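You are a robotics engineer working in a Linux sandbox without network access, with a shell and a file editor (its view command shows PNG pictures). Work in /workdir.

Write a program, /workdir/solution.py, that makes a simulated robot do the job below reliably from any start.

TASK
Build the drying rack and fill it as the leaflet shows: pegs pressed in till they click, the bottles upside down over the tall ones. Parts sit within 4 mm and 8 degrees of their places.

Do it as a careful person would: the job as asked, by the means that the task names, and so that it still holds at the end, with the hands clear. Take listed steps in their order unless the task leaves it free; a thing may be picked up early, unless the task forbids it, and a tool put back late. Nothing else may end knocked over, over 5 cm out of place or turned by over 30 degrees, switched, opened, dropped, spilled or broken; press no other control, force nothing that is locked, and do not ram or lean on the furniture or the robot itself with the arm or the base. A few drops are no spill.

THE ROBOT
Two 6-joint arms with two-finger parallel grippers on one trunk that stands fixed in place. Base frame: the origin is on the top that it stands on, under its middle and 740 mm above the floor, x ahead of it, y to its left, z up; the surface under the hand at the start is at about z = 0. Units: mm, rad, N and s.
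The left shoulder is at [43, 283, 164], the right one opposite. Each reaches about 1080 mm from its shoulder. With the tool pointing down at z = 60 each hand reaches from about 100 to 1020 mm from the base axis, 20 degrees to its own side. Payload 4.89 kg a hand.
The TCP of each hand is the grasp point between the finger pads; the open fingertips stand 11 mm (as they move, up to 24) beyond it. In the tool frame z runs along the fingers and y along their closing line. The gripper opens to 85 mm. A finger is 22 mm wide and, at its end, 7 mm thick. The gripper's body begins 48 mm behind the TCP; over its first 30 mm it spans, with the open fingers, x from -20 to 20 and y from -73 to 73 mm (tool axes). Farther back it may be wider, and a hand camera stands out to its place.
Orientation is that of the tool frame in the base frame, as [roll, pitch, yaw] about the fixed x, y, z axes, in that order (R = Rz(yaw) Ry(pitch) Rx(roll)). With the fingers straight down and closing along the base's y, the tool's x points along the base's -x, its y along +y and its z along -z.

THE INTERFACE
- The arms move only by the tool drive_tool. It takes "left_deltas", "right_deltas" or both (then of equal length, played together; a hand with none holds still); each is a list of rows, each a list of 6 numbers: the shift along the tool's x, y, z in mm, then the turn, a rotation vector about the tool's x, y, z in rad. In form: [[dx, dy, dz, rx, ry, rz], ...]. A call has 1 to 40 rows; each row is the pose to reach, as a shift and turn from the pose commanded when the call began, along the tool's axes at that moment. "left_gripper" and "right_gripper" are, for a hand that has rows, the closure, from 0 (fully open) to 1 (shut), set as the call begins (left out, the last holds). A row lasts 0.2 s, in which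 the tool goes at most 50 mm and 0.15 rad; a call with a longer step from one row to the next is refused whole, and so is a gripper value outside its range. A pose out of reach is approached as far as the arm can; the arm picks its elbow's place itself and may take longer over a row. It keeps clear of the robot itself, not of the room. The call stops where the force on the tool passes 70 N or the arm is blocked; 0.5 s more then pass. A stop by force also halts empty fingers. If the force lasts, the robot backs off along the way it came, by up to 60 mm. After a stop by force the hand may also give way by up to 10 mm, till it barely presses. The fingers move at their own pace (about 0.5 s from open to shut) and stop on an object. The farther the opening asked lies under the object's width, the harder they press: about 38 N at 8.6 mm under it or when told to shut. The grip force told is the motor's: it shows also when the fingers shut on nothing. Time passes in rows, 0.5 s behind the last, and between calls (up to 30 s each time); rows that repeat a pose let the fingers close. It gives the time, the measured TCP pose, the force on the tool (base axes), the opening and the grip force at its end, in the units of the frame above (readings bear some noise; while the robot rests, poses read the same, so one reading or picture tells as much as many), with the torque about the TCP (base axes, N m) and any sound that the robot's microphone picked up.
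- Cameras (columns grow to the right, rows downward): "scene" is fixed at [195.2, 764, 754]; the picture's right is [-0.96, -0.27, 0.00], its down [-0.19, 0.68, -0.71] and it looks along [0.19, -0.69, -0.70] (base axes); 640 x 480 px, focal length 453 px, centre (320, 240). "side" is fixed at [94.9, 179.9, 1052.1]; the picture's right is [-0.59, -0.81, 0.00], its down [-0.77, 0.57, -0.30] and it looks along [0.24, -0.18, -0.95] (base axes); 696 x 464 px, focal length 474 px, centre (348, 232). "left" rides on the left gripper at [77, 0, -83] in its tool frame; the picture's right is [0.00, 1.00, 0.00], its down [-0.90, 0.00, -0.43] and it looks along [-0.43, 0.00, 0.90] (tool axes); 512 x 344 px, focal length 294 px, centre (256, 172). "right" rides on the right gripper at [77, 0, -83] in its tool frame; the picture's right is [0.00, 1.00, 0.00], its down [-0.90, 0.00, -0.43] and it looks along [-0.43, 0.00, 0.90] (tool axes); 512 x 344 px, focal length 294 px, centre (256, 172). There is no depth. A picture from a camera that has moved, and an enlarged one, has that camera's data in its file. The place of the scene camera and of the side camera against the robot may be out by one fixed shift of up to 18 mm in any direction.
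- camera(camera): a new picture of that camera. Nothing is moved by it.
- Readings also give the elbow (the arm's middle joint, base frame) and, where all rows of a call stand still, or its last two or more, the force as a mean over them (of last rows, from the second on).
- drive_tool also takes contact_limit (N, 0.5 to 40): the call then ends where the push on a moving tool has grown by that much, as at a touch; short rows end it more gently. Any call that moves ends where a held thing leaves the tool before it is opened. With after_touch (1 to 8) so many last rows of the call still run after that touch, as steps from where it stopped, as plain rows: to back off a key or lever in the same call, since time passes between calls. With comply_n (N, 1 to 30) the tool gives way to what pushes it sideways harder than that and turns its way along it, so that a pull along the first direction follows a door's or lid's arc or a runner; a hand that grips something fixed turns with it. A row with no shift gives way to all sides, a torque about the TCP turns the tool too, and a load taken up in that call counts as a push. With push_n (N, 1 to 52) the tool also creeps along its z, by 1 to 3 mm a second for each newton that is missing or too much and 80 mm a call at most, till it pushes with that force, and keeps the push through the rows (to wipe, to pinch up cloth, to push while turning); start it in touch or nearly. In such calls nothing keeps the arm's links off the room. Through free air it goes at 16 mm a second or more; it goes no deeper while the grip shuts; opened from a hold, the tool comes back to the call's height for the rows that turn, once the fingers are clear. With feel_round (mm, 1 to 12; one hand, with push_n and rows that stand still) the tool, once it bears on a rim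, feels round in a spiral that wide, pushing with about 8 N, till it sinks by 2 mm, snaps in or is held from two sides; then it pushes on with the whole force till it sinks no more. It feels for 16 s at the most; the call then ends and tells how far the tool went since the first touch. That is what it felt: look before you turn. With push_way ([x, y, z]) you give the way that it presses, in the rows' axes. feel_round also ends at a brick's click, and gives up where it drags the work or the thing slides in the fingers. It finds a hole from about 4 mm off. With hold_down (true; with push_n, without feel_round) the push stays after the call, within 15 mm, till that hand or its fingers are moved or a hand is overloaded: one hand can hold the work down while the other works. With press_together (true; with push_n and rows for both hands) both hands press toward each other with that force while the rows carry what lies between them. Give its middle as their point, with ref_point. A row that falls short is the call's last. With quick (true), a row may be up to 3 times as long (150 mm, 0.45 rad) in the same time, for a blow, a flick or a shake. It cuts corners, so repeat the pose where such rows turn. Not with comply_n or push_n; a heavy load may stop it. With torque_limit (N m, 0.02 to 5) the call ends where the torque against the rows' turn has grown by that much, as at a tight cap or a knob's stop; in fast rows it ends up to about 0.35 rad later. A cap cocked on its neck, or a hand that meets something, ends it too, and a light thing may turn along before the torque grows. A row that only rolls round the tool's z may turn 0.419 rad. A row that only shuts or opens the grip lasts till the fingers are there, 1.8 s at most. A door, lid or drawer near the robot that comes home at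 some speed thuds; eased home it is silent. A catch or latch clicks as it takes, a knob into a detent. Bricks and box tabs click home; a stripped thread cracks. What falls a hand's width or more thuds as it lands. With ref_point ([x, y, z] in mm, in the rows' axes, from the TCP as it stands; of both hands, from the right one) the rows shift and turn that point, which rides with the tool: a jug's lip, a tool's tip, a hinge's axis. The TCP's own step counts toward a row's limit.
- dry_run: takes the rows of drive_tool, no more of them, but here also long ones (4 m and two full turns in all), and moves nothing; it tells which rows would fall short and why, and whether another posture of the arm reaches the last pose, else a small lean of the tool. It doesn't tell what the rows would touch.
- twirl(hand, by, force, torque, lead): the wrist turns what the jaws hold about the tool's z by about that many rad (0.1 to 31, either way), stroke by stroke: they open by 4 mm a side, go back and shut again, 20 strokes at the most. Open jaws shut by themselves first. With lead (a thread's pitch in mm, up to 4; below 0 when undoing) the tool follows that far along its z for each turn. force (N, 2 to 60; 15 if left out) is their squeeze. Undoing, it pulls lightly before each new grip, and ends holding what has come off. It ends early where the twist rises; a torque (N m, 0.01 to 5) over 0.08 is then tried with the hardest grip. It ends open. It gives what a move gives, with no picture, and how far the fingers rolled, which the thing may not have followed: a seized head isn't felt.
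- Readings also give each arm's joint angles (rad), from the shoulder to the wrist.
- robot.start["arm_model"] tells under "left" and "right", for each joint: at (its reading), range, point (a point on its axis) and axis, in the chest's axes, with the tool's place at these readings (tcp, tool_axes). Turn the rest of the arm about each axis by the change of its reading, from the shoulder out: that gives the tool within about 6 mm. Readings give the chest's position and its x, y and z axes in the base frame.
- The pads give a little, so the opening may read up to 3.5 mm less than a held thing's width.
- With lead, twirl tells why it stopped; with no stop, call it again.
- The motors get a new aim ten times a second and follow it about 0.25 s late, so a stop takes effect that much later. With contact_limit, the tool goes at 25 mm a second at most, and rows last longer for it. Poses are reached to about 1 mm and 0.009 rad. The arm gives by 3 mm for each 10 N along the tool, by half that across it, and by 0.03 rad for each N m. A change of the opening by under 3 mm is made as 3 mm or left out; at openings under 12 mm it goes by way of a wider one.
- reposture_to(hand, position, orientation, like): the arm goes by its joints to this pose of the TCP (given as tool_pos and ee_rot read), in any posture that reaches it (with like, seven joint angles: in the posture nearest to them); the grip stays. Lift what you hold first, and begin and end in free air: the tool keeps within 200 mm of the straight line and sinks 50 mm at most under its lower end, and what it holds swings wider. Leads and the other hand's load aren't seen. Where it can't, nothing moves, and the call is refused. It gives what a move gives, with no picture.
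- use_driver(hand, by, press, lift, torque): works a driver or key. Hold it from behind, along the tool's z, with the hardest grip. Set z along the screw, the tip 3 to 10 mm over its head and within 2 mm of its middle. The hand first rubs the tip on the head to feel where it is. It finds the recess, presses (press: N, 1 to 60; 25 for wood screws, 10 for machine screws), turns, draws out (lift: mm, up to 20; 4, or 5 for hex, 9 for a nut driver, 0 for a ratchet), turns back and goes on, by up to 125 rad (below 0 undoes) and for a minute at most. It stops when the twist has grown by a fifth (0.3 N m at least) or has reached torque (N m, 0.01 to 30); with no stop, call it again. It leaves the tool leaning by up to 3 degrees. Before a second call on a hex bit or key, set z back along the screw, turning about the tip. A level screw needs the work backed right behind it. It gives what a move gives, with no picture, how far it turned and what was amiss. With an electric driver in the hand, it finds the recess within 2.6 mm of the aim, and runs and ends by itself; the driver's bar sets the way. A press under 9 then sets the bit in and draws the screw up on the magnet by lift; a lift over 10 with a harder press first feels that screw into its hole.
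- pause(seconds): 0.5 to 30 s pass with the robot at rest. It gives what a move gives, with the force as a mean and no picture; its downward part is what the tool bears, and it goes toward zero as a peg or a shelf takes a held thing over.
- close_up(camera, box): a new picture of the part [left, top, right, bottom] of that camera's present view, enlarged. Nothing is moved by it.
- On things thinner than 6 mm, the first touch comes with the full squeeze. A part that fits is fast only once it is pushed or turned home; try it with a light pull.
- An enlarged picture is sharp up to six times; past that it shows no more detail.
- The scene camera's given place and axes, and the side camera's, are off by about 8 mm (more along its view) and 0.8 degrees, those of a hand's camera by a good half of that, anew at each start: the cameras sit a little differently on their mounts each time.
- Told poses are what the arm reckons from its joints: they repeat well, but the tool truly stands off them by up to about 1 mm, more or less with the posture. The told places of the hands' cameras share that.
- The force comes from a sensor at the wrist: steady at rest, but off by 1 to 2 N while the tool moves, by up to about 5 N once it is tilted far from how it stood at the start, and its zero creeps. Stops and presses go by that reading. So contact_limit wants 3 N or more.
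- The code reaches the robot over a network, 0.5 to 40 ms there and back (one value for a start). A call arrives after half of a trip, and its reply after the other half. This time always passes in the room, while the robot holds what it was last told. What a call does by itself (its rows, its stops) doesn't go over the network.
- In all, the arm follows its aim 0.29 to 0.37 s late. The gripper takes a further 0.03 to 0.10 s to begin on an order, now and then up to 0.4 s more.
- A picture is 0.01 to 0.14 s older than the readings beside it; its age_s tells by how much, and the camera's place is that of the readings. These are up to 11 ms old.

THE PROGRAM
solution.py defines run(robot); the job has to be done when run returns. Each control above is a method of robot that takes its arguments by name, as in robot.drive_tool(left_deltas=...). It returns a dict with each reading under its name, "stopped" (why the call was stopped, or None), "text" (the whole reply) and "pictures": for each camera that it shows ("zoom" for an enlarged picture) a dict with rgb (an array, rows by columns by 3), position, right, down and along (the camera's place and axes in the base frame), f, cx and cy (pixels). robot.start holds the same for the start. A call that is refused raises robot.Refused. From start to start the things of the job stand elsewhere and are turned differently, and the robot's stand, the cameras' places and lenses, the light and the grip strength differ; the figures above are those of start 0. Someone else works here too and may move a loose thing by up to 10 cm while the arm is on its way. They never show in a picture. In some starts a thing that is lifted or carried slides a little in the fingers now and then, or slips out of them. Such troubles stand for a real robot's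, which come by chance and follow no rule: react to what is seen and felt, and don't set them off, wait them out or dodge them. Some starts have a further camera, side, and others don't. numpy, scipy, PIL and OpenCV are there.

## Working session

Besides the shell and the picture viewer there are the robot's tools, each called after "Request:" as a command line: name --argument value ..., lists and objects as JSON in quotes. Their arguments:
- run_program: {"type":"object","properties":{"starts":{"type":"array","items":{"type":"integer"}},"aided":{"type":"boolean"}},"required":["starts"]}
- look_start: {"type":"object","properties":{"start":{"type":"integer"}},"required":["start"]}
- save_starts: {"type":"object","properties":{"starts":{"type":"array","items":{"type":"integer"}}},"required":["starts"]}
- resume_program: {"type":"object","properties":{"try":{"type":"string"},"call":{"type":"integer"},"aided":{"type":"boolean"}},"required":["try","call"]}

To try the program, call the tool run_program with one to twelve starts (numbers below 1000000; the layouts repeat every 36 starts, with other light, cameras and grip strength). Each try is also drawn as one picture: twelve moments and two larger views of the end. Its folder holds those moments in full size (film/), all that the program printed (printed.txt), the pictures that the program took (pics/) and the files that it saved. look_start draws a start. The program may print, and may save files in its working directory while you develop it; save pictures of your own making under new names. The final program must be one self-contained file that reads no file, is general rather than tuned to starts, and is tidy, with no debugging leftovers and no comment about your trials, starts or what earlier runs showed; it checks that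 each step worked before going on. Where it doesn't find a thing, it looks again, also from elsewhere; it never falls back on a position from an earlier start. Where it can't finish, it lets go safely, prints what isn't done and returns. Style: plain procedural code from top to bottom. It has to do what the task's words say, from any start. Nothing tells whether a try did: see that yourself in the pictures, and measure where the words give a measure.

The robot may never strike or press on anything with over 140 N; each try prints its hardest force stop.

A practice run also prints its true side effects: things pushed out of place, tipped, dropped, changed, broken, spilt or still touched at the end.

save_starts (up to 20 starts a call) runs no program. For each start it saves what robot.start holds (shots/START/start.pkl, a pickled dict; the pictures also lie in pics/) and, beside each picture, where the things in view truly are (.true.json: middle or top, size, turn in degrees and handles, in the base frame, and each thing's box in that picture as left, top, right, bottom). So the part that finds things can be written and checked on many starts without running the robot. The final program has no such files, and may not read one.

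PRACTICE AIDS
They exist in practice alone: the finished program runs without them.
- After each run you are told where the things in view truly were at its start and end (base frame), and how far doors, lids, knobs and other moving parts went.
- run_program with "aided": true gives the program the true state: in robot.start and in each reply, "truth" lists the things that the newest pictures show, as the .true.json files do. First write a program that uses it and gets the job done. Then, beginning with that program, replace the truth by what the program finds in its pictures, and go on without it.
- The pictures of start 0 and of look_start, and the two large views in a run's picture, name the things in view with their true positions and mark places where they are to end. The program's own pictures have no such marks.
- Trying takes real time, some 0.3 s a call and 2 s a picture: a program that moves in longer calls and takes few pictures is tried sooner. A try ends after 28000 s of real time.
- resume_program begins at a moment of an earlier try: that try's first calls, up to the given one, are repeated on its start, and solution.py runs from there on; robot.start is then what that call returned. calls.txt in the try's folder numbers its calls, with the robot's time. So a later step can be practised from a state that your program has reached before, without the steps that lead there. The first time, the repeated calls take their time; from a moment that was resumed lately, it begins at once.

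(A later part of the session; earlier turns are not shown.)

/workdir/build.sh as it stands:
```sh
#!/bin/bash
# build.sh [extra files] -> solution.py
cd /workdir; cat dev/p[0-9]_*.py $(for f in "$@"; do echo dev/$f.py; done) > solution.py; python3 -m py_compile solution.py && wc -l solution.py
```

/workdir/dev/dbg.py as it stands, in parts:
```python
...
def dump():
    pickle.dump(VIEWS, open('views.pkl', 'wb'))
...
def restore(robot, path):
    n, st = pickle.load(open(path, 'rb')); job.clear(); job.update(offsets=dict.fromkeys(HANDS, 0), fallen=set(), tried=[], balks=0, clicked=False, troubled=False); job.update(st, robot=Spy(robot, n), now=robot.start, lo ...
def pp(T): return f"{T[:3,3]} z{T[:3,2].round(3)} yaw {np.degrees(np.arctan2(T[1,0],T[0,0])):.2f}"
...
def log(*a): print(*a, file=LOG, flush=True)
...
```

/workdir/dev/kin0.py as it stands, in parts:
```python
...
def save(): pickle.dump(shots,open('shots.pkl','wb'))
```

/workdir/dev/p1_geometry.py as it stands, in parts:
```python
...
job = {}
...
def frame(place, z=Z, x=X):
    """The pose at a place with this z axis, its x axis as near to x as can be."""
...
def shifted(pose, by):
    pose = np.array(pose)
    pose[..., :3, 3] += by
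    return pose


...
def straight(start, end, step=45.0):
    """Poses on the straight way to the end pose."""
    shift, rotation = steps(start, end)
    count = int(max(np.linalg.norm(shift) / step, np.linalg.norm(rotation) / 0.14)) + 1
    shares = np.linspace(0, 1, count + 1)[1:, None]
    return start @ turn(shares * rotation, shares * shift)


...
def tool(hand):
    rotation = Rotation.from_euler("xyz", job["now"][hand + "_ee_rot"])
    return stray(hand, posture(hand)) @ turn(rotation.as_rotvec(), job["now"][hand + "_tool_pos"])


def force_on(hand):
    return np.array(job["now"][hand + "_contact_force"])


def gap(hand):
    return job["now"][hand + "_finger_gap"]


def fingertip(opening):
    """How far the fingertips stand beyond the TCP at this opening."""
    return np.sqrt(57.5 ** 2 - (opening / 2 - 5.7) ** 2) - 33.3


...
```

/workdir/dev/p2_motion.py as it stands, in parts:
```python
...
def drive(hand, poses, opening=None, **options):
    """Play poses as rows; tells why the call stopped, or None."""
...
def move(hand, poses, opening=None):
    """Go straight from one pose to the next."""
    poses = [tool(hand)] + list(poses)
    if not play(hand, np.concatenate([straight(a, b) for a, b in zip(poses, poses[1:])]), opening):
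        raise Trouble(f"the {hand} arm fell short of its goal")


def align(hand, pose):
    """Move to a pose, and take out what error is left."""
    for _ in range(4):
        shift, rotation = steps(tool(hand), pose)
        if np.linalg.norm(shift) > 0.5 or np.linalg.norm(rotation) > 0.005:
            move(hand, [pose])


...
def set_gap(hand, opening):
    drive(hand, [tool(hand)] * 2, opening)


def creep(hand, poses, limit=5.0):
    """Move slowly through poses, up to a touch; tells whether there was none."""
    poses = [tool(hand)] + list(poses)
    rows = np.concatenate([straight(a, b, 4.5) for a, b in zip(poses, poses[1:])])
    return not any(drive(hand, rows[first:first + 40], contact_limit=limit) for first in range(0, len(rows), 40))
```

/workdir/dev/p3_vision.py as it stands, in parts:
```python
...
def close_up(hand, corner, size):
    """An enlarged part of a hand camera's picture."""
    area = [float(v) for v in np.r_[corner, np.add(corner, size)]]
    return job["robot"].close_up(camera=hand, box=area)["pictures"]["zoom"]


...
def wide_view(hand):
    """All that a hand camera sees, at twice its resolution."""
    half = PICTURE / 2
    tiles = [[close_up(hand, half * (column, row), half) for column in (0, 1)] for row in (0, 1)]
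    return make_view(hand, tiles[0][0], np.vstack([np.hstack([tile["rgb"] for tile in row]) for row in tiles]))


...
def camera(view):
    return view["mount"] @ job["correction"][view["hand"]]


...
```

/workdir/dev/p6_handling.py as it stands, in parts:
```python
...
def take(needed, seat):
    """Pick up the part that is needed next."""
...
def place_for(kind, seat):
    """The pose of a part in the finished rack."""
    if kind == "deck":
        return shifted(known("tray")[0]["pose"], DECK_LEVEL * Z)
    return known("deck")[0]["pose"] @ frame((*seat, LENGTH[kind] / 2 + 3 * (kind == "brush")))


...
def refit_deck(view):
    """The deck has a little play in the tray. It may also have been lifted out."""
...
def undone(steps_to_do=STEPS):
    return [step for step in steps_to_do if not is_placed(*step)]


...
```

View /workdir/runs/043_start216017/film.png

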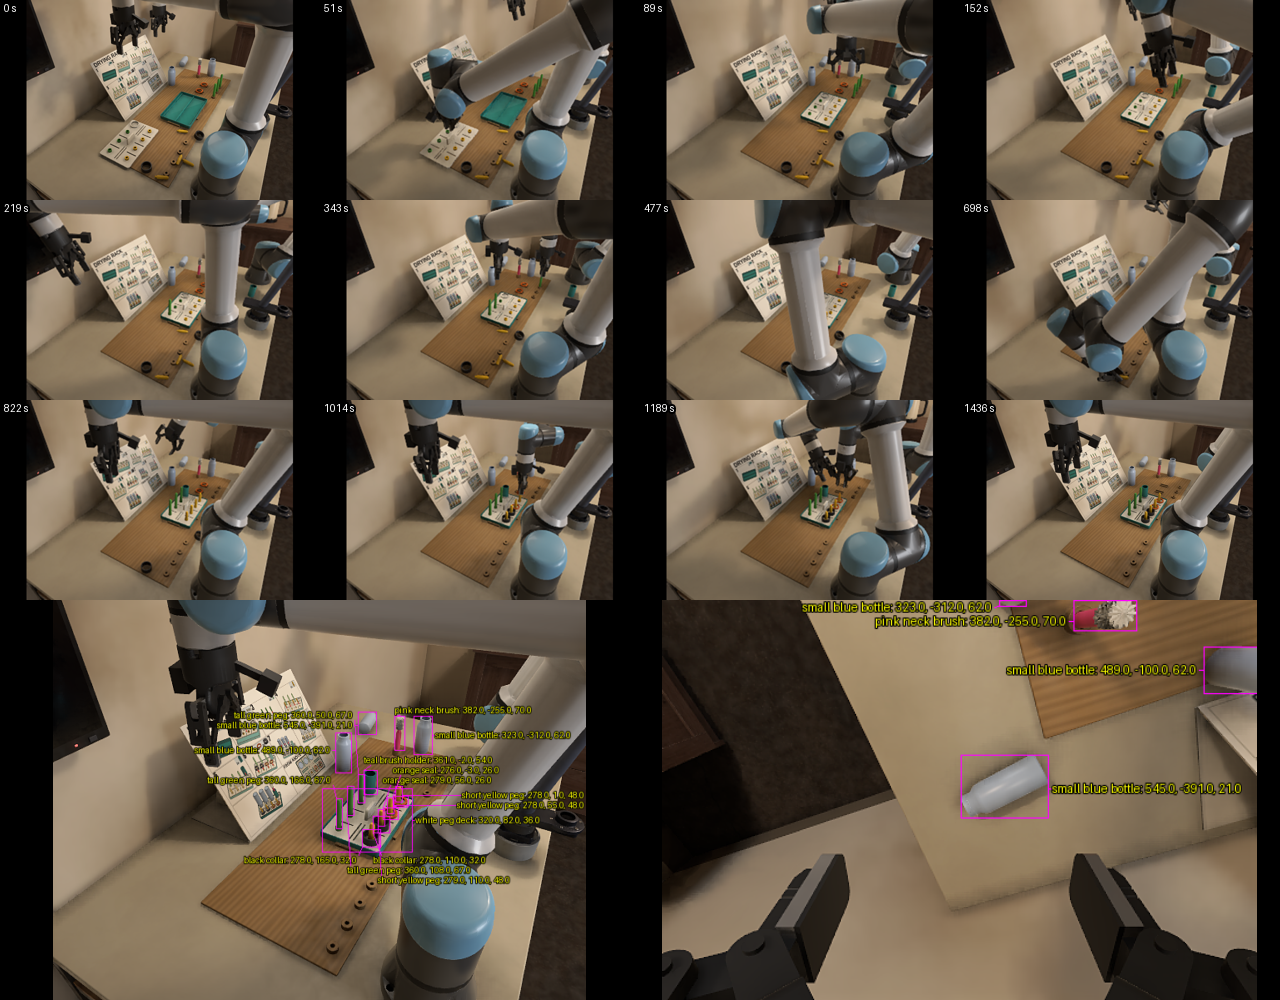

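```bash
cd /workdir && grep -h "has slipped" runs/03[4-9]*/log.txt runs/04[0-3]*/log.txt | grep -v 216017 | awk '{print $4,$5}' | sort | uniq -c; for f in $(grep -l "seal has slipped" runs/03[4-9]*/log.txt runs/04[0-2]*/log.txt); do echo "== $f"; grep -v "detour\|fit take\|scan\|plan" $f | grep -B5 "seal has slipped" | cut -c1-190; done; echo; grep -h -B1 "let go at.* 2[3-9]\.[0-9 ]*\] tilt" runs/04[0-3]*/log.txt | grep "gap [23]" | awk '{for(i=1;i<=NF;i++) if($i=="gap") print $(i+1), $(i+3)}' | tr '\n' ';'
```

```text
     13 bottle has
      5 brush has
     10 collar has
      4 deck has
     12 green peg
      5 holder has
     19 seal has
     20 yellow peg
== runs/034_start25/log.txt
   close right True err [-0.43  0.36 -0.76] gap 26.0 grip 2.9 F [-1.6, 0.8, 3.3]
put ['right', (-42, -27)] #973 t1334
DROP seal [ 300.69 -131.85  196.78]
   #975 right {'right_gripper': 0.44} pos [ 286.9 -103.5  238.5] F [-0.8  0.6 -0.8] gap 47.9 grip 0.0 | heard: thud
!! Trouble: test drop. #976
!! Trouble: the seal has slipped out of the right hand. #976
== runs/034_start31/log.txt
   close right True err [-0.75  0.72 -0.8 ] gap 26.5 grip 2.9 F [0.6, 0.9, 2.9]
put ['right', (-42, -27)] #962 t1299
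DROP seal [315.53 -93.76 240.45]
   #965 right {'right_gripper': 0.44} pos [310.1 -83.5 235.8] F [0.8 0.  0.4] gap 47.2 grip 0.0 | heard: thud
!! Trouble: test drop. #966
!! Trouble: the seal has slipped out of the right hand. #966
== runs/034_start32/log.txt
   close right True err [ 0.43 -0.07 -1.18] gap 26.1 grip 2.7 F [0.6, 0.9, 2.7]
put ['right', (-42, -81)] #1239 t1742
DROP seal [ 315.32 -142.95  304.67]
   #1241 right {'right_gripper': 0.44} pos [ 281.6 -115.6  386.1] F [ 0.6  0.  -0.4] gap 48.0 grip 0.0 | heard: thud
!! Trouble: test drop. #1242
!! Trouble: the seal has slipped out of the right hand. #1242
== runs/034_start35/log.txt
   close right True err [ 0.52  0.57 -0.45] gap 25.2 grip 4.9 F [-1.8, 0.3, 2.9]
put ['right', (-42, -27)] #1024 t1354
DROP seal [ 346.04 -185.55  158.86]
   #1026 right {'right_gripper': 0.44} pos [ 400.7 -159.5  240. ] F [-0.7 -0.1 -1.4] gap 48.0 grip 0.0 | heard: thud
!! Trouble: test drop. #1027
!! Trouble: the seal has slipped out of the right hand. #1027
--
   close right True err [-0.5   0.41 -2.17] gap 27.2 grip 5.3 F [-4.1, -0.7, 7.4]
put ['right', (-42, -81)] #1098 t1436
DROP seal [ 314.07 -126.05  223.28]
   #1100 right {'right_gripper': 0.44} pos [ 274.6 -102.   164.1] F [ 0.  -0.2 -0.1] gap 47.2 grip 0.0 | heard: thud
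!! Trouble: test drop. #1101
!! Trouble: the seal has slipped out of the right hand. #1101
== runs/037_start45/log.txt
   fit is_seated seal v[127] [275.78  55.62  26.6 ] d[-0.28  0.11  0.03] 0.0deg m0.88 s0.88 
   seated seal (-42, -27) True
checkpoint 11 call 736 time 1001.6
take ['seal', (-42, -81)] #736 t1002
   close right True err [-0.54 -0.12 -1.66] gap 25.6 grip 1.9 F [-0.7, -0.6, 6.7]
!! Trouble: the seal has slipped out of the right hand. #753
survey [] #753 t1022
take ['seal', (-42, -81)] #758 t1024
   close right True err [-0.23  0.75 -1.93] gap 25.9 grip 2.7 F [-1.1, 0.7, 4.6]
!! Trouble: the seal has slipped out of the right hand. #778
== runs/038_start21/log.txt
take ['seal', (-42, -27)] #641 t944
   close right True err [ 0.36 -0.4  -1.22] gap 26.1 grip 1.7 F [-1.3, 0.1, 3.6]
put ['right', (-42, -27)] #659 t966
   fit refit_deck deck v[111] [318.26 -20.1   23.45] d[-0.28 -0.02 -0.01] 0.0deg m0.76 s0.47 
   #666 right {'contact_limit': 5.0} pos [276.4 -47.5  52. ] F [-0.1  0.6  1.3] gap 25.4 grip 0.1 | stopped in row 13 (right hand): touch
!! Trouble: the seal has slipped out of the right hand. #666
== runs/039_start104/log.txt
   seated seal (-42, -27) True
checkpoint 11 call 626 time 817.8
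take ['seal', (-42, -81)] #626 t818
   #645 right {'right_gripper': 0.7} pos [ 314.1 -224.2   38.6] F [-0.1  0.4  0.2] gap 26.9 grip 1.6 | stopped in row 1 (right hand): the held thing left the tool; the commanded pose is now 
   close right True err [ 0.26  0.43 -2.19] gap 26.9 grip 1.6 F [-0.1, 0.4, 0.2]
!! Trouble: the seal has slipped out of the right hand. #646
== runs/042_start106/log.txt
   fit is_seated collar v[112] [279.07 107.42  32.49] d[ 0.57 -0.04 -0.06] 0.0deg m0.68 s0.89 
   seated collar (-42, 27) True
checkpoint 10 call 658 time 840.3
take ['seal', (-42, -27)] #658 t840
   close right True err [ 0.49  0.16 -0.4 ] gap 25.8 grip 2.0 F [-0.2, -0.5, 1.7]
!! Trouble: the seal has slipped out of the right hand. #674
== runs/042_start81/log.txt
checkpoint 11 call 721 time 934.5
take ['seal', (-42, -81)] #721 t934
   close right True err [-0.65  0.14 -1.16] gap 26.5 grip 3.1 F [-2.1, 0.1, 4.8]
   #741 right {} pos [ 313.8 -174.9   97.1] F [-0.5 -0.1 -0.1] gap 25.2 grip 0.1 | stopped in row 5 (right hand): the held thing left the tool; the commanded pose is now the measured one
!! Trouble: the right arm was stopped: stopped in row 5 (right hand): the held thing left the tool; the commanded pose is now the measured one. #741
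!! Trouble: the seal has slipped out of the right hand. #741
== runs/042_start84/log.txt
checkpoint 11 call 981 time 1253.2
take ['seal', (-42, -81)] #981 t1253
   close right True err [-0.46 -0.12 -0.44] gap 26.4 grip 3.7 F [0.4, 2.8, 2.2]
   #998 right {} pos [ 314.8 -175.   101.7] F [-0.3  0.9 -0.9] gap 25.2 grip 0.1 | stopped in row 5 (right hand): the held thing left the tool; the commanded pose is now the measured one
!! Trouble: the right arm was stopped: stopped in row 5 (right hand): the held thing left the tool; the commanded pose is now the measured one. #998
!! Trouble: the seal has slipped out of the right hand. #998

38.0 39.2;37.8 32.8;39.8 32.9;38.4 36.7;38.1 41.7;38.1 41.7;39.5 34.7;38.0 34.7;39.4 37.7;38.0 30.1;39.6 38.1;38.4 39.1;39.6 36.5;38.0 37.4;39.5 30.7;38.1 30.2;38.0 43.0;38.4 43.7;38.0 40.7;39.9 40.5;38.0 35.6;38.1 35.6;39.2 36.1;39.6 43.8;39.9 34.6;38.0 35.4;39.6 39.9;
```

```bash
cd /workdir && grep -h "has slipped" runs/03[6-9]*/log.txt runs/04[0-2]*/log.txt | awk '{print $4,$5}' | sort | uniq -c; sed -n 766,781p runs/043_start216017/calls.txt | tr '\n' ';'; cat > dev/e15.py <<'EOF'
def run(robot):
    try:
        restore(robot, '/workdir/runs/043_start216017/cp_11.pkl'); job['robot'].loud = True; job['robot'].n = 778
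        h = 'right'; start = tool(h)
        def shot(name):
            from PIL import Image
            Image.fromarray(robot.close_up(camera=h, box=[156, 180, 356, 330])['pictures']['zoom']['rgb']).save(name + '.png')
        def to(z, opening=None):
            drive(h, straight(tool(h), shifted(start, (z - start[2, 3]) * Z), 2), opening)
        shot('s0')
        for z in range(100, 44, -4):
            to(z)
            if z in (88, 76, 56, 48): shot(f's{z}')
        to(46); shot('s46')
        for z in range(48, 110, 4):
            to(z)
            if z in (56, 76, 96): shot(f'u{z}')
    finally:
        dump()
EOF
./build.sh dbg e15
```

```text
      1 bottle has
      1 collar has
      1 deck has
      1 holder has
      7 seal has
      3 yellow peg
766 999.1 s drive_tool;767 1001.0 s drive_tool;768 1003.5 s drive_tool;769 1007.9 s drive_tool;770 1007.9 s close_up;771 1007.9 s close_up;772 1008.0 s close_up;773 1008.0 s close_up;774 1010.0 s drive_tool;775 1011.3 s drive_tool;776 1012.6 s drive_tool;777 1013.9 s drive_tool;778 1015.2 s drive_tool;779 1016.6 s drive_tool;780 1022.7 s drive_tool;781 1024.6 s drive_tool;2336 solution.py
```

Request:
resume_program --try "043_start216017" --call 778

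```text
start 216017: the program ran to its end; ended at 1055 s after 40 calls; force stops 0; side effects: none; picture: runs/044_start216017/film.png
truly, at the start (base frame, mm): white peg deck middle [428.0, 379.0, 24.0], turned -89.0 degrees; small blue bottle middle [489.0, -100.0, 62.0], turned 13.0 degrees; small blue bottle middle [323.0, -312.0, 62.0], turned 29.0 degrees; small blue bottle middle [545.0, -391.0, 21.0], turned 12.0 degrees; black collar middle [299.0, 455.0, 15.0], turned 169.0 degrees; orange seal middle [315.0, -100.0, 17.0], turned -90.0 degrees; black collar middle [191.0, 214.0, 14.0], turned 4.0 degrees; orange seal middle [315.0, -175.0, 17.0], turned -90.0 degrees; teal brush holder middle [61.0, -215.0, 31.0], turned -89.0 degrees; pink neck brush middle [382.0, -255.0, 70.0], turned -90.0 degrees; tall green peg middle [230.0, -90.0, 51.0], turned -90.0 degrees; tall green peg middle [230.0, -145.0, 51.0], turned -90.0 degrees; tall green peg middle [230.0, -200.0, 51.0], turned -90.0 degrees; short yellow peg middle [232.0, 461.0, 12.0], turned -69.0 degrees; short yellow peg middle [178.0, 358.0, 8.0], turned -118.0 degrees; short yellow peg middle [211.0, 365.0, 12.0], turned 11.0 degrees
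truly, at the end (base frame, mm): white peg deck middle [318.0, 80.0, 36.0], turned -90.0 degrees; small blue bottle middle [489.0, -100.0, 62.0], turned 13.0 degrees; small blue bottle middle [323.0, -312.0, 62.0], turned 29.0 degrees; small blue bottle middle [545.0, -391.0, 21.0], turned 12.0 degrees; black collar middle [275.0, 107.0, 32.0], turned 108.0 degrees; orange seal middle [276.0, 53.0, 26.0], turned -89.0 degrees; black collar middle [276.0, 162.0, 32.0], turned -37.0 degrees; orange seal middle [275.0, -4.0, 26.0], turned -70.0 degrees; teal brush holder middle [358.0, -5.0, 54.0], turned -44.0 degrees; pink neck brush middle [382.0, -255.0, 70.0], turned -90.0 degrees; tall green peg middle [358.0, 164.0, 67.0], turned -75.0 degrees; tall green peg middle [358.0, 106.0, 67.0], turned 9.0 degrees; tall green peg middle [357.0, 48.0, 67.0], turned -76.0 degrees; short yellow peg middle [275.0, -1.0, 48.0], turned 65.0 degrees; short yellow peg middle [276.0, 108.0, 48.0], turned -9.0 degrees; short yellow peg middle [276.0, 53.0, 48.0], turned -5.0 degrees
```

```bash
cd /workdir && cut -c1-150 runs/044_start216017/log.txt; python3 -c "
from PIL import Image
import numpy as np
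n=['s0','s88','s76','s56','s48','u96']
ims=[np.array(Image.open(f'runs/044_start216017/{x}.png').resize((480,360))) for x in n]
Image.fromarray(np.vstack([np.hstack(ims[:3]),np.hstack(ims[3:])])).save('m.png')"
```

```text
   #779 right {} pos [274.3   0.1 100.6] F [ 0.3 -0.5 -0.9] gap 25.9 grip 3.0 | 
   #780 right {} pos [274.3  -0.1  95.6] F [ 0.  -0.3 -0.1] gap 25.9 grip 3.2 | 
   #781 right {} pos [274.1   0.   91.5] F [ 0.1 -0.4 -0.1] gap 25.2 grip 0.1 | stopped in row 2 (right hand): the held thing left the tool; the comma
   #782 right {} pos [274.5   0.2  88.1] F [ 0.  -0.6 -0.4] gap 25.2 grip 0.0 | 
   #783 right {} pos [274.3  -0.1  84.2] F [-0.3 -0.7 -0.6] gap 25.2 grip 0.1 | 
   #784 right {} pos [274.4  -0.   79.9] F [-0.3  0.   0.3] gap 25.2 grip 0.0 | 
   #785 right {} pos [273.9   0.8  75.7] F [-0.4 -0.5  0.2] gap 25.2 grip 0.1 | 
   #786 right {} pos [274.2   0.   72. ] F [-0.4 -0.2  0.5] gap 25.2 grip 0.0 | 
   #787 right {} pos [274.4   0.1  68.4] F [-0.2  0.   0.3] gap 25.2 grip 0.1 | 
   #788 right {} pos [274.3   0.2  63.9] F [ 0.1 -0.3  0. ] gap 25.2 grip 0.0 | 
   #789 right {} pos [274.3   0.1  60.1] F [-0.3 -0.6 -0.2] gap 25.2 grip 0.0 | 
   #790 right {} pos [275.1   0.4  55.5] F [-0.3 -0.6 -0.5] gap 25.2 grip 0.1 | 
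   #791 right {} pos [273.8   1.   52.3] F [ 0.  -0.6  0.4] gap 25.2 grip 0.1 | 
   #792 right {} pos [274.4   0.5  52.1] F [0.2 0.4 9.8] gap 25.7 grip 0.4 | 
   #793 right {} pos [274.8   0.2  51.9] F [-3.3 -2.7 26. ] gap 26.4 grip 4.0 | 
   #794 right {} pos [274.9   0.3  51.7] F [-2.8 -3.8 35.4] gap 26.9 grip 5.7 | 
   #795 right {} pos [275.1   0.3  51.4] F [-2.4 -3.4 35.5] gap 26.9 grip 5.4 | 
   #796 right {} pos [275.    0.5  51.6] F [ 2.   0.8 22. ] gap 25.9 grip 2.7 | 
   #797 right {} pos [272.5  -1.2  52.3] F [-0.3 -0.7  0.5] gap 25.2 grip 0.2 | stopped in row 5 (right hand): the held thing left the tool; the comma
   #798 right {} pos [274.3   0.1  63.9] F [ 0.2 -0.1 -0.5] gap 25.2 grip 0.1 | 
   #799 right {} pos [273.8   0.1  67.7] F [ 0.1  0.4 -0.4] gap 25.2 grip 0.0 | 
   #800 right {} pos [275.1   0.6  72.4] F [-0.3  0.  -0.3] gap 25.2 grip 0.1 | 
   #801 right {} pos [274.    0.2  76.3] F [ 0.  -0.2 -0.1] gap 25.2 grip 0.0 | 
   #802 right {} pos [274.2   0.1  80. ] F [ 0.  -0.2 -0.5] gap 25.2 grip 0.1 | 
   #803 right {} pos [274.7   0.5  83.9] F [-0.4 -0.6 -0.3] gap 25.2 grip 0.1 | 
   #804 right {} pos [273.9  -0.2  87.4] F [-0.3 -0.7 -0.3] gap 25.2 grip 0.1 | 
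   #805 right {} pos [274.9   0.5  92.6] F [-0.7  0.3 -0.7] gap 25.2 grip 0.0 | 
   #806 right {} pos [273.9  -0.   95.8] F [-0.1 -0.5 -0.6] gap 25.2 grip 0.1 | 
   #807 right {} pos [274.2   0.2 100. ] F [-0.3 -0.6 -0.6] gap 25.2 grip 0.0 | 
   #808 right {} pos [273.9   0.1 103.6] F [ 0.3 -0.7 -0.1] gap 25.2 grip 0.2 | 
   #809 right {} pos [274.8   0.5 108.6] F [-0.4 -0.4 -0.3] gap 25.2 grip 0.0 | 
```

View /workdir/m.png

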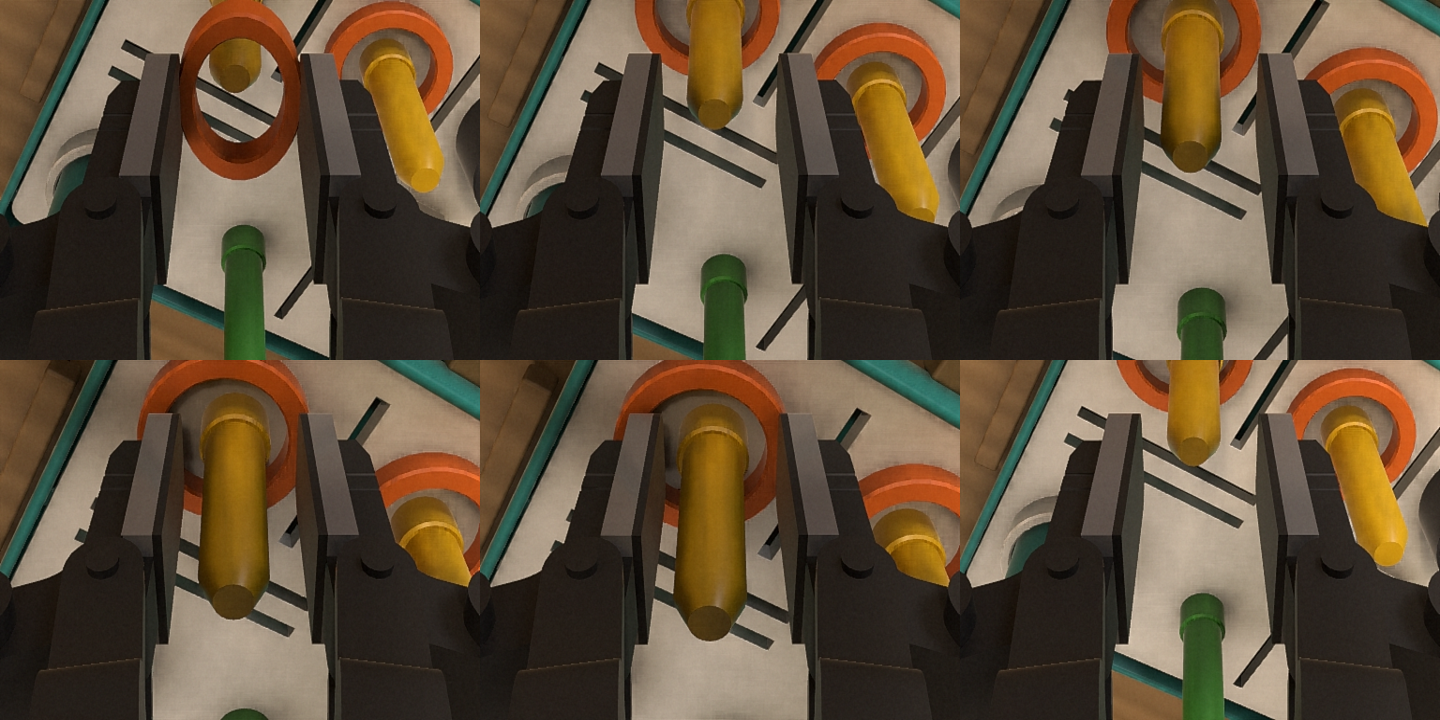

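```bash
cd /workdir && cat > dev/e15.py <<'EOF'
def run(robot):
    try:
        t = robot.start['time']
        path = {983: '043_start216017/cp_11', 1002: '037_start45/cp_11', 840: '042_start106/cp_10'}[round(t)]
        restore(robot, f'/workdir/runs/{path}.pkl')
        kind, seat = undone()[0]
        global close_on
        real = close_on
        class Here(Exception): pass
        def stop(hand, pose, kind, grip): job['at'] = hand, pose; raise Here()
        close_on = stop
        try: take(kind, seat)
        except Here: pass
        h, pose = job['at']; log('pose', pp(pose))
        def st(): return f"z {tool(h)[2,3]:.1f} gap {gap(h)} grip {job['now'][h+'_grip_force']} Fz {force_on(h)[2]}"
        def go(p):
            try: move(h, [p])
            except Trouble as e: log('     STOP', str(e)[-90:-45]); move(h, [p])
        for extra in (0, 3):
            for squeeze in (4, 6, 8, 10, 14):
                p = shifted(pose, -extra * Z)
                if extra and abs(pose[1, 1]) < 0.95: continue
                align(h, p); drive(h, [tool(h)] * 5, 39.4 - squeeze); a = st()
                go(shifted(p, 60 * Z)); b = st()
                go(shifted(p, 12 * Z)); c = st(); creep(h, [p], 4); set_gap(h, 47.4)
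                log('rail', extra, squeeze, '|', a, '|', b, '|', c)
        align(h, pose); drive(h, [tool(h)] * 5, 39.4 - 8); go(shifted(pose, 110 * Z))
        target = pose.copy(); target[:3, 3] = place_for(kind, seat)[:3, 3] + 19.77 * Z
        go(shifted(target, 100 * Z)); refit_deck(wide_view(h)); target[:3, 3] = place_for(kind, seat)[:3, 3] + 19.77 * Z
        align(h, shifted(target, 56 * Z)); creep(h, [shifted(target, -3 * Z)]); log('put', st()); set_gap(h, 45)
        for squeeze in (4, 6, 8, 10, 4, 6, 8, 10, 14):
            align(h, shifted(target, 0.3 * Z)); drive(h, [tool(h)] * 5, 39.4 - squeeze); a = st()
            go(shifted(target, 30 * Z)); b = st()
            go(shifted(target, 70 * Z)); c = st()
            if job['now'][h + '_grip_force'] < 0.35: set_gap(h, 50)
            align(h, shifted(target, 56 * Z)); creep(h, [shifted(target, 30 * Z)]); d = st()
            if job['now'][h + '_grip_force'] < 0.35: set_gap(h, 50)
            creep(h, [shifted(target, -3 * Z)]); e = st(); set_gap(h, 45)
            log('peg', squeeze, '|', a, '|', b, '|', c, '|', d, '|', e)
    finally:
        dump()
EOF
./build.sh dbg e15
```

```text
2358 solution.py
```

Request:
resume_program --try "043_start216017" --call 752

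```text
start 216017: the program ran to its end; ended at 1305 s after 229 calls; force stops 0; side effects: none; picture: runs/045_start216017/film.png
truly, at the start (base frame, mm): white peg deck middle [428.0, 379.0, 24.0], turned -89.0 degrees; small blue bottle middle [489.0, -100.0, 62.0], turned 13.0 degrees; small blue bottle middle [323.0, -312.0, 62.0], turned 29.0 degrees; small blue bottle middle [545.0, -391.0, 21.0], turned 12.0 degrees; black collar middle [299.0, 455.0, 15.0], turned 169.0 degrees; orange seal middle [315.0, -100.0, 17.0], turned -90.0 degrees; black collar middle [191.0, 214.0, 14.0], turned 4.0 degrees; orange seal middle [315.0, -175.0, 17.0], turned -90.0 degrees; teal brush holder middle [61.0, -215.0, 31.0], turned -89.0 degrees; pink neck brush middle [382.0, -255.0, 70.0], turned -90.0 degrees; tall green peg middle [230.0, -90.0, 51.0], turned -90.0 degrees; tall green peg middle [230.0, -145.0, 51.0], turned -90.0 degrees; tall green peg middle [230.0, -200.0, 51.0], turned -90.0 degrees; short yellow peg middle [232.0, 461.0, 12.0], turned -69.0 degrees; short yellow peg middle [178.0, 358.0, 8.0], turned -118.0 degrees; short yellow peg middle [211.0, 365.0, 12.0], turned 11.0 degrees
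truly, at the end (base frame, mm): white peg deck middle [318.0, 81.0, 36.0], turned -90.0 degrees; small blue bottle middle [537.0, -179.0, 23.0], turned 36.0 degrees; small blue bottle middle [326.0, -381.0, 21.0], turned 4.0 degrees; small blue bottle middle [545.0, -391.0, 21.0], turned 12.0 degrees; black collar middle [275.0, 108.0, 32.0], turned 108.0 degrees; orange seal middle [276.0, 55.0, 26.0], turned -89.0 degrees; black collar middle [276.0, 163.0, 32.0], turned -36.0 degrees; orange seal middle [301.0, -125.0, 14.0], turned 123.0 degrees; teal brush holder middle [365.0, -128.0, 22.0], turned 5.0 degrees; pink neck brush middle [381.0, -254.0, 70.0], turned -79.0 degrees; tall green peg middle [358.0, 166.0, 67.0], turned -75.0 degrees; tall green peg middle [358.0, 108.0, 67.0], turned 10.0 degrees; tall green peg middle [359.0, 50.0, 67.0], turned -75.0 degrees; short yellow peg middle [277.0, 0.0, 48.0], turned 65.0 degrees; short yellow peg middle [276.0, 109.0, 48.0], turned -9.0 degrees; short yellow peg middle [277.0, 54.0, 48.0], turned -4.0 degrees
```

```bash
cd /workdir && grep -v "^   #\|^   fit\|scan\|plan" runs/$(ls runs | tail -1)/log.txt | cut -c1-220
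```

```text
take ['seal', (-42, -81)] #752 t983
   detour right n3 effort 2.9/1.6 top 378 back 287 patience 400 load None
pose [ 313.51 -174.65   35.89] z[ 0.02  0.   -1.  ] yaw -165.08
rail 0 4 | z 36.1 gap 35.5 grip 1.4 Fz -0.4 | z 96.0 gap 35.3 grip 0.0 Fz -1.1 | z 47.7 gap 35.3 grip 0.0 Fz -0.1
rail 0 6 | z 35.9 gap 34.1 grip 1.1 Fz -0.4 | z 95.3 gap 33.6 grip 0.1 Fz -0.3 | z 48.5 gap 33.6 grip 0.1 Fz 0.5
rail 0 8 | z 35.6 gap 32.4 grip 1.2 Fz -0.2 | z 95.6 gap 31.7 grip 0.0 Fz -1.0 | z 48.8 gap 31.2 grip 0.1 Fz -0.2
rail 0 10 | z 36.1 gap 29.5 grip 0.0 Fz 0.4 | z 96.2 gap 29.5 grip 0.0 Fz -0.2 | z 47.8 gap 29.3 grip 0.0 Fz -0.3
rail 0 14 | z 37.0 gap 25.7 grip 0.1 Fz 5.0 | z 94.3 gap 25.2 grip 0.0 Fz -0.3 | z 48.1 gap 25.2 grip 0.2 Fz -0.4
rail 3 4 | z 32.0 gap 35.5 grip 0.0 Fz 0.2 | z 93.0 gap 35.5 grip 0.0 Fz -0.7 | z 45.4 gap 35.5 grip 0.1 Fz -0.5
rail 3 6 | z 32.9 gap 33.6 grip 0.1 Fz -0.3 | z 92.3 gap 33.6 grip 0.1 Fz -0.8 | z 45.4 gap 33.6 grip 0.0 Fz 0.0
rail 3 8 | z 32.7 gap 31.7 grip 0.1 Fz -0.1 | z 93.3 gap 31.7 grip 0.1 Fz -0.3 | z 45.0 gap 31.2 grip 0.0 Fz -0.2
rail 3 10 | z 32.9 gap 29.5 grip 0.1 Fz -0.5 | z 92.8 gap 29.5 grip 0.0 Fz -0.3 | z 45.1 gap 29.3 grip 0.0 Fz -0.1
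     STOP w 4 (right hand): the held thing left the too
rail 3 14 | z 33.2 gap 26.9 grip 20.4 Fz 2.2 | z 92.6 gap 24.7 grip 0.1 Fz -0.2 | z 46.0 gap 24.7 grip 0.1 Fz 0.0
put z 46.0 gap 31.2 grip 0.0 Fz 0.2
peg 4 | z 46.7 gap 35.3 grip 0.1 Fz -0.5 | z 76.7 gap 35.3 grip 0.1 Fz -0.8 | z 116.1 gap 35.3 grip 0.1 Fz -0.9 | z 76.3 gap 49.9 grip 0.1 Fz -0.2 | z 46.3 gap 49.9 grip 0.1 Fz 1.3
peg 6 | z 46.3 gap 33.1 grip 0.0 Fz -0.2 | z 76.1 gap 33.1 grip 0.2 Fz -1.1 | z 116.6 gap 33.1 grip 0.0 Fz -0.5 | z 76.2 gap 49.9 grip 0.0 Fz -0.3 | z 46.1 gap 50.4 grip 1.4 Fz 1.5
peg 8 | z 46.4 gap 31.2 grip 0.1 Fz 0.0 | z 75.7 gap 31.2 grip 0.1 Fz -1.0 | z 116.4 gap 31.2 grip 0.1 Fz -0.7 | z 76.8 gap 50.4 grip 0.1 Fz 0.0 | z 46.3 gap 50.4 grip 0.2 Fz 1.3
peg 10 | z 46.2 gap 29.3 grip 0.1 Fz 0.2 | z 76.5 gap 29.3 grip 0.1 Fz -0.4 | z 116.4 gap 29.3 grip 0.2 Fz -0.7 | z 76.1 gap 50.4 grip 0.0 Fz 0.1 | z 45.9 gap 50.4 grip 0.2 Fz 1.0
peg 4 | z 47.0 gap 35.5 grip 0.0 Fz -0.2 | z 76.4 gap 35.5 grip 0.0 Fz -0.2 | z 115.4 gap 35.5 grip 0.1 Fz -0.9 | z 76.5 gap 50.4 grip 0.1 Fz 0.0 | z 46.1 gap 50.4 grip 0.9 Fz 1.4
peg 6 | z 45.8 gap 33.6 grip 0.0 Fz 0.1 | z 76.1 gap 33.6 grip 0.0 Fz -0.5 | z 116.8 gap 33.6 grip 0.0 Fz -0.2 | z 75.9 gap 50.4 grip 0.1 Fz -0.5 | z 46.1 gap 50.9 grip 0.4 Fz 0.8
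peg 8 | z 46.4 gap 31.7 grip 0.0 Fz -0.5 | z 76.6 gap 31.7 grip 0.0 Fz -0.6 | z 116.5 gap 31.7 grip 0.0 Fz -1.4 | z 76.4 gap 50.9 grip 0.0 Fz -0.5 | z 46.1 gap 50.9 grip 0.1 Fz 1.2
peg 10 | z 46.2 gap 29.5 grip 0.1 Fz -0.7 | z 76.9 gap 29.5 grip 0.1 Fz 0.1 | z 115.9 gap 29.5 grip 0.0 Fz -0.8 | z 77.0 gap 49.7 grip 0.0 Fz 0.0 | z 46.3 gap 49.9 grip 0.1 Fz 1.9
peg 14 | z 46.4 gap 25.9 grip 0.0 Fz 0.5 | z 76.0 gap 25.9 grip 0.1 Fz -0.5 | z 115.6 gap 25.9 grip 0.1 Fz -0.9 | z 76.0 gap 49.7 grip 0.1 Fz 0.1 | z 46.4 gap 49.9 grip 0.4 Fz 1.6
```

View /workdir/runs/045_start216017/film.png

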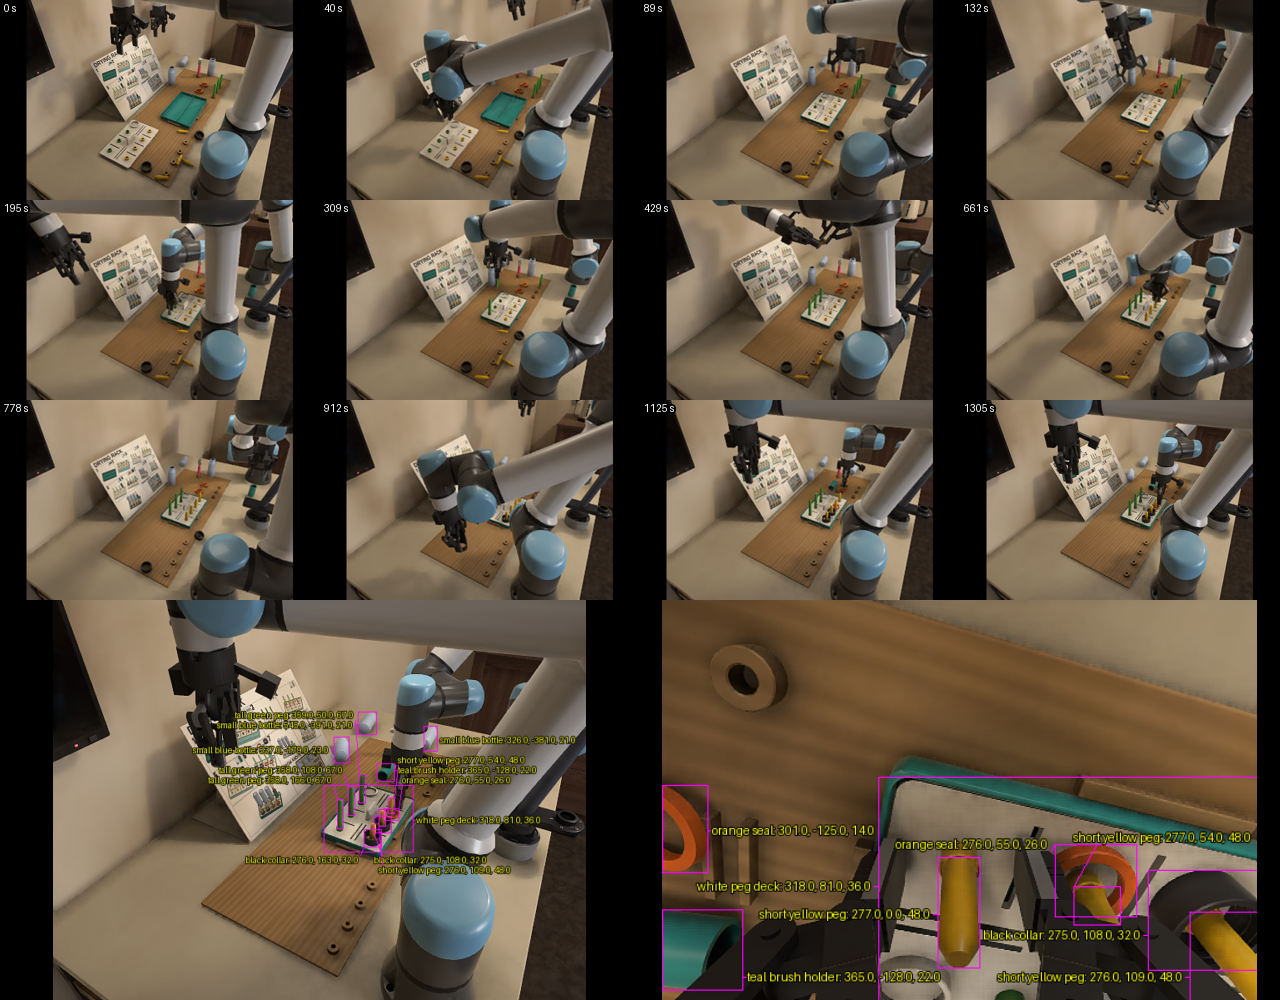

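```bash
cd /workdir && grep -n "heard\|stopped" runs/045_start216017/log.txt | cut -c1-200 | head -20; grep -n "^rail\|^put" runs/045_start216017/log.txt | cut -c1-20 | tr '\n' ' '; grep -ln "seal" dev/e*.py; ls NOTES* notes* 2>/dev/null
```

```text
12:   #777 right {'contact_limit': 4} pos [ 314.  -174.5   42.5] F [-0.4 -0.5  1.2] gap 35.5 grip 0.8 | stopped in row 3 (right hand): touch
14:   #786 right {'contact_limit': 4} pos [ 313.2 -174.8   43. ] F [ 0.  -0.4  1.1] gap 33.6 grip 0.1 | stopped in row 3 (right hand): touch
18:   #810 right {'contact_limit': 4} pos [ 313.  -174.7   37.2] F [-0.1 -0.2  0.7] gap 25.7 grip 0.4 | stopped in row 3 (right hand): touch
24:   #849 right {} pos [ 313.7 -174.3   92.7] F [ 0.  -0.3 -0.6] gap 24.7 grip 0.0 | stopped in row 4 (right hand): the held thing left the tool; the commanded pose is now the measured one
26:   #852 right {'contact_limit': 4} pos [ 313.7 -174.2   37.3] F [-0.1 -0.7  0.7] gap 25.2 grip 0.4 | stopped in row 3 (right hand): touch
29:   #867 right {'contact_limit': 5.0} pos [274.  -0.  46.] F [-0.2 -0.7  0.2] gap 31.2 grip 0.0 | stopped in row 14 (right hand): touch
31:   #879 right {'contact_limit': 5.0} pos [273.8  -0.2  46.3] F [-0.2 -0.5  1.3] gap 49.9 grip 0.1 | stopped in row 8 (right hand): touch
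33:   #891 right {'contact_limit': 5.0} pos [273.7  -0.3  46.1] F [ 0.2 -1.1  1.5] gap 50.4 grip 1.4 | stopped in row 8 (right hand): touch
35:   #901 right {'contact_limit': 5.0} pos [274.4  -0.7  46.3] F [-0.2 -0.6  1.3] gap 50.4 grip 0.2 | stopped in row 8 (right hand): touch
37:   #915 right {'contact_limit': 5.0} pos [274.    0.   45.9] F [-0.3 -0.7  1. ] gap 50.4 grip 0.2 | stopped in row 8 (right hand): touch
39:   #931 right {'contact_limit': 5.0} pos [274.1  -0.2  46.1] F [ 0.  -0.8  1.4] gap 50.4 grip 0.9 | stopped in row 8 (right hand): touch
41:   #940 right {'contact_limit': 5.0} pos [274.7  -0.3  46.1] F [ 0.  -1.3  0.8] gap 50.9 grip 0.4 | stopped in row 8 (right hand): touch
43:   #954 right {'contact_limit': 5.0} pos [273.7  -0.3  46.1] F [ 0.3 -1.1  1.2] gap 50.9 grip 0.1 | stopped in row 8 (right hand): touch
45:   #970 right {'contact_limit': 5.0} pos [273.8  -0.   46.3] F [-0.3 -0.6  1.9] gap 49.9 grip 0.1 | stopped in row 8 (right hand): touch
47:   #980 right {'contact_limit': 5.0} pos [274.4  -0.1  46.4] F [-0.3 -1.4  1.6] gap 49.9 grip 0.4 | stopped in row 8 (right hand): touch
13:rail 0 4 | z 36.1 15:rail 0 6 | z 35.9 16:rail 0 8 | z 35.6 17:rail 0 10 | z 36. 19:rail 0 14 | z 37. 20:rail 3 4 | z 32.0 21:rail 3 6 | z 32.9 22:rail 3 8 | z 32.7 23:rail 3 10 | z 32. 27:rail 3 14 | z 33. 30:put z 46.0 gap 31 dev/e12.py
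dev/e2.py
dev/e9.py
```

```bash
cd /workdir; cat dev/e12.py; grep -l "squeeze\|sq " runs/0[0-3]*/printed.txt runs/0[0-3]*/log.txt 2>/dev/null; ls runs/045_start216017/film; for d in runs/0[0-3]*; do if grep -q "$(sed -n 6p dev/e12.py | sed 's/[][*]/./g')" $d/solution.py 2>/dev/null; then echo $d; fi; done
```

```text
23:seal test (run 027, closing along y): depth 2.3..5 below middle, ask 24..27 all held; depth 1.2 or touching rail side -> lost
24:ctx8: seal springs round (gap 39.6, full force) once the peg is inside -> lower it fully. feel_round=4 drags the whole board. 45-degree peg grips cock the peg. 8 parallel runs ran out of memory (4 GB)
def run(robot):
    try:
        restore_view(robot, '/workdir/runs/029_start12/views.pkl', 114); job['robot'].loud = True
        h = 'right'; p = tool(h); seat = place_for('seal', (-42, -27)); g = job['load'][h]['grip']
        pose = shifted(p, seat[:3, 3] - (p @ g)[:3, 3])
        align(h, shifted(pose, 60 * Z))
        for z in (52, 46, 40, 34, 28, 22, 16, 12, 9, 6, 3, 1):
            creep(h, [shifted(pose, z * Z)])
            v = near_view(h, corners(part_solids(held(h))[0]), 20)
            log(z, [t['centre'] for t in job['truth'] if 'seal' in t['name']])
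        set_gap(h, 47.4); v = near_view(h, corners(part_solids(held(h))[0]), 20)
        log([t['centre'] for t in job['truth'] if 'seal' in t['name']])
        drive(h, [tool(h)] * 5, 25.4)
        for z in (10, 30, 50, 70, 90):
            move(h, [shifted(pose, z * Z)]); v = near_view(h, corners(part_solids(held(h))[0]), 20)
            log(z, [t['centre'] for t in job['truth'] if 'seal' in t['name']])
    finally:
        dump()
00_0s.png
01_40s.png
02_89s.png
03_132s.png
04_195s.png
05_309s.png
06_429s.png
07_661s.png
08_778s.png
09_912s.png
10_1125s.png
11_1305s.png
runs/030_start12
```

```bash
cd /workdir && cat > dev/e15.py <<'EOF'
def run(robot):
    try:
        t = robot.start['time']
        path = {983: '043_start216017/cp_11', 1002: '037_start45/cp_11', 840: '042_start106/cp_10'}[round(t)]
        restore(robot, f'/workdir/runs/{path}.pkl')
        kind, seat = undone()[0]
        global close_on
        class Here(Exception): pass
        def stop(hand, pose, kind, grip): job['at'] = hand, pose; raise Here()
        close_on = stop
        try: take(kind, seat)
        except Here: pass
        h, pose = job['at']; log('pose', pp(pose))
        def ring():
            job['now'] = {**job['now'], **job['robot'].camera(camera=h)}
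            return min(([*t['centre'], t['tilt']] for t in job['truth'] if 'seal' in t['name']), key=lambda c: np.linalg.norm(c[:2] - tool(h)[:2, 3]))
        def st():
            r = ring()
            return f"z {tool(h)[2,3]:.1f} depth {r[2] - tool(h)[2,3] + fingertip(gap(h)):.1f} t{r[3]:.0f} gap {gap(h)} grip {job['now'][h+'_grip_force']} Fz {force_on(h)[2]}"
        def go(p):
            try: move(h, [p])
            except Trouble as e: log('     STOP', str(e)[-90:-45]); move(h, [p])
        go(shifted(pose, 20 * Z))
        for depth, squeeze in ((7, 8), (7, 5), (7, 10), (5, 10), (5, 8), (5, 5), (7, 8)):
            r = ring(); log('ring', r)
            if abs(r[2] - 17) > 1 or r[3] > 5: return
            p = frame(np.r_[r[:2], r[2] + fingertip(39.4) - depth], -Z, -X)
            align(h, shifted(p, 20 * Z)); creep(h, [p]); drive(h, [tool(h)] * 5, 39.4 - squeeze); a = st()
            go(shifted(p, 60 * Z)); b = st(); drive(h, [tool(h)] * 40); drive(h, [tool(h)] * 40); c = st()
            if ring()[2] < 30: set_gap(h, 47.4)
            go(shifted(p, 12 * Z)); creep(h, [p], 4); set_gap(h, 47.4); go(shifted(p, 20 * Z))
            log('rail', depth, squeeze, '|', a, '|', b, '|', c)
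    finally:
        dump()
EOF
./build.sh dbg e15
```

```text
2351 solution.py
```

Request:
resume_program --try "043_start216017" --call 752 --aided true

```text
start 216017: the program ran to its end; ended at 1231 s after 139 calls; force stops 0; side effects: none; picture: runs/046_start216017/film.png
truly, at the start (base frame, mm): white peg deck middle [428.0, 379.0, 24.0], turned -89.0 degrees; small blue bottle middle [489.0, -100.0, 62.0], turned 13.0 degrees; small blue bottle middle [323.0, -312.0, 62.0], turned 29.0 degrees; small blue bottle middle [545.0, -391.0, 21.0], turned 12.0 degrees; black collar middle [299.0, 455.0, 15.0], turned 169.0 degrees; orange seal middle [315.0, -100.0, 17.0], turned -90.0 degrees; black collar middle [191.0, 214.0, 14.0], turned 4.0 degrees; orange seal middle [315.0, -175.0, 17.0], turned -90.0 degrees; teal brush holder middle [61.0, -215.0, 31.0], turned -89.0 degrees; pink neck brush middle [382.0, -255.0, 70.0], turned -90.0 degrees; tall green peg middle [230.0, -90.0, 51.0], turned -90.0 degrees; tall green peg middle [230.0, -145.0, 51.0], turned -90.0 degrees; tall green peg middle [230.0, -200.0, 51.0], turned -90.0 degrees; short yellow peg middle [232.0, 461.0, 12.0], turned -69.0 degrees; short yellow peg middle [178.0, 358.0, 8.0], turned -118.0 degrees; short yellow peg middle [211.0, 365.0, 12.0], turned 11.0 degrees
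truly, at the end (base frame, mm): white peg deck middle [318.0, 80.0, 36.0], turned -90.0 degrees; small blue bottle middle [489.0, -100.0, 62.0], turned 13.0 degrees; small blue bottle middle [323.0, -312.0, 62.0], turned 29.0 degrees; small blue bottle middle [545.0, -391.0, 21.0], turned 12.0 degrees; black collar middle [276.0, 107.0, 32.0], turned 108.0 degrees; orange seal middle [276.0, 54.0, 26.0], turned -89.0 degrees; black collar middle [276.0, 162.0, 32.0], turned -37.0 degrees; orange seal middle [318.0, -177.0, 17.0], turned -91.0 degrees; teal brush holder middle [358.0, -5.0, 54.0], turned -44.0 degrees; pink neck brush middle [382.0, -255.0, 70.0], turned -90.0 degrees; tall green peg middle [358.0, 164.0, 67.0], turned -75.0 degrees; tall green peg middle [358.0, 106.0, 67.0], turned 9.0 degrees; tall green peg middle [357.0, 48.0, 67.0], turned -76.0 degrees; short yellow peg middle [275.0, -1.0, 48.0], turned 65.0 degrees; short yellow peg middle [276.0, 108.0, 48.0], turned -9.0 degrees; short yellow peg middle [276.0, 53.0, 48.0], turned -5.0 degrees
```

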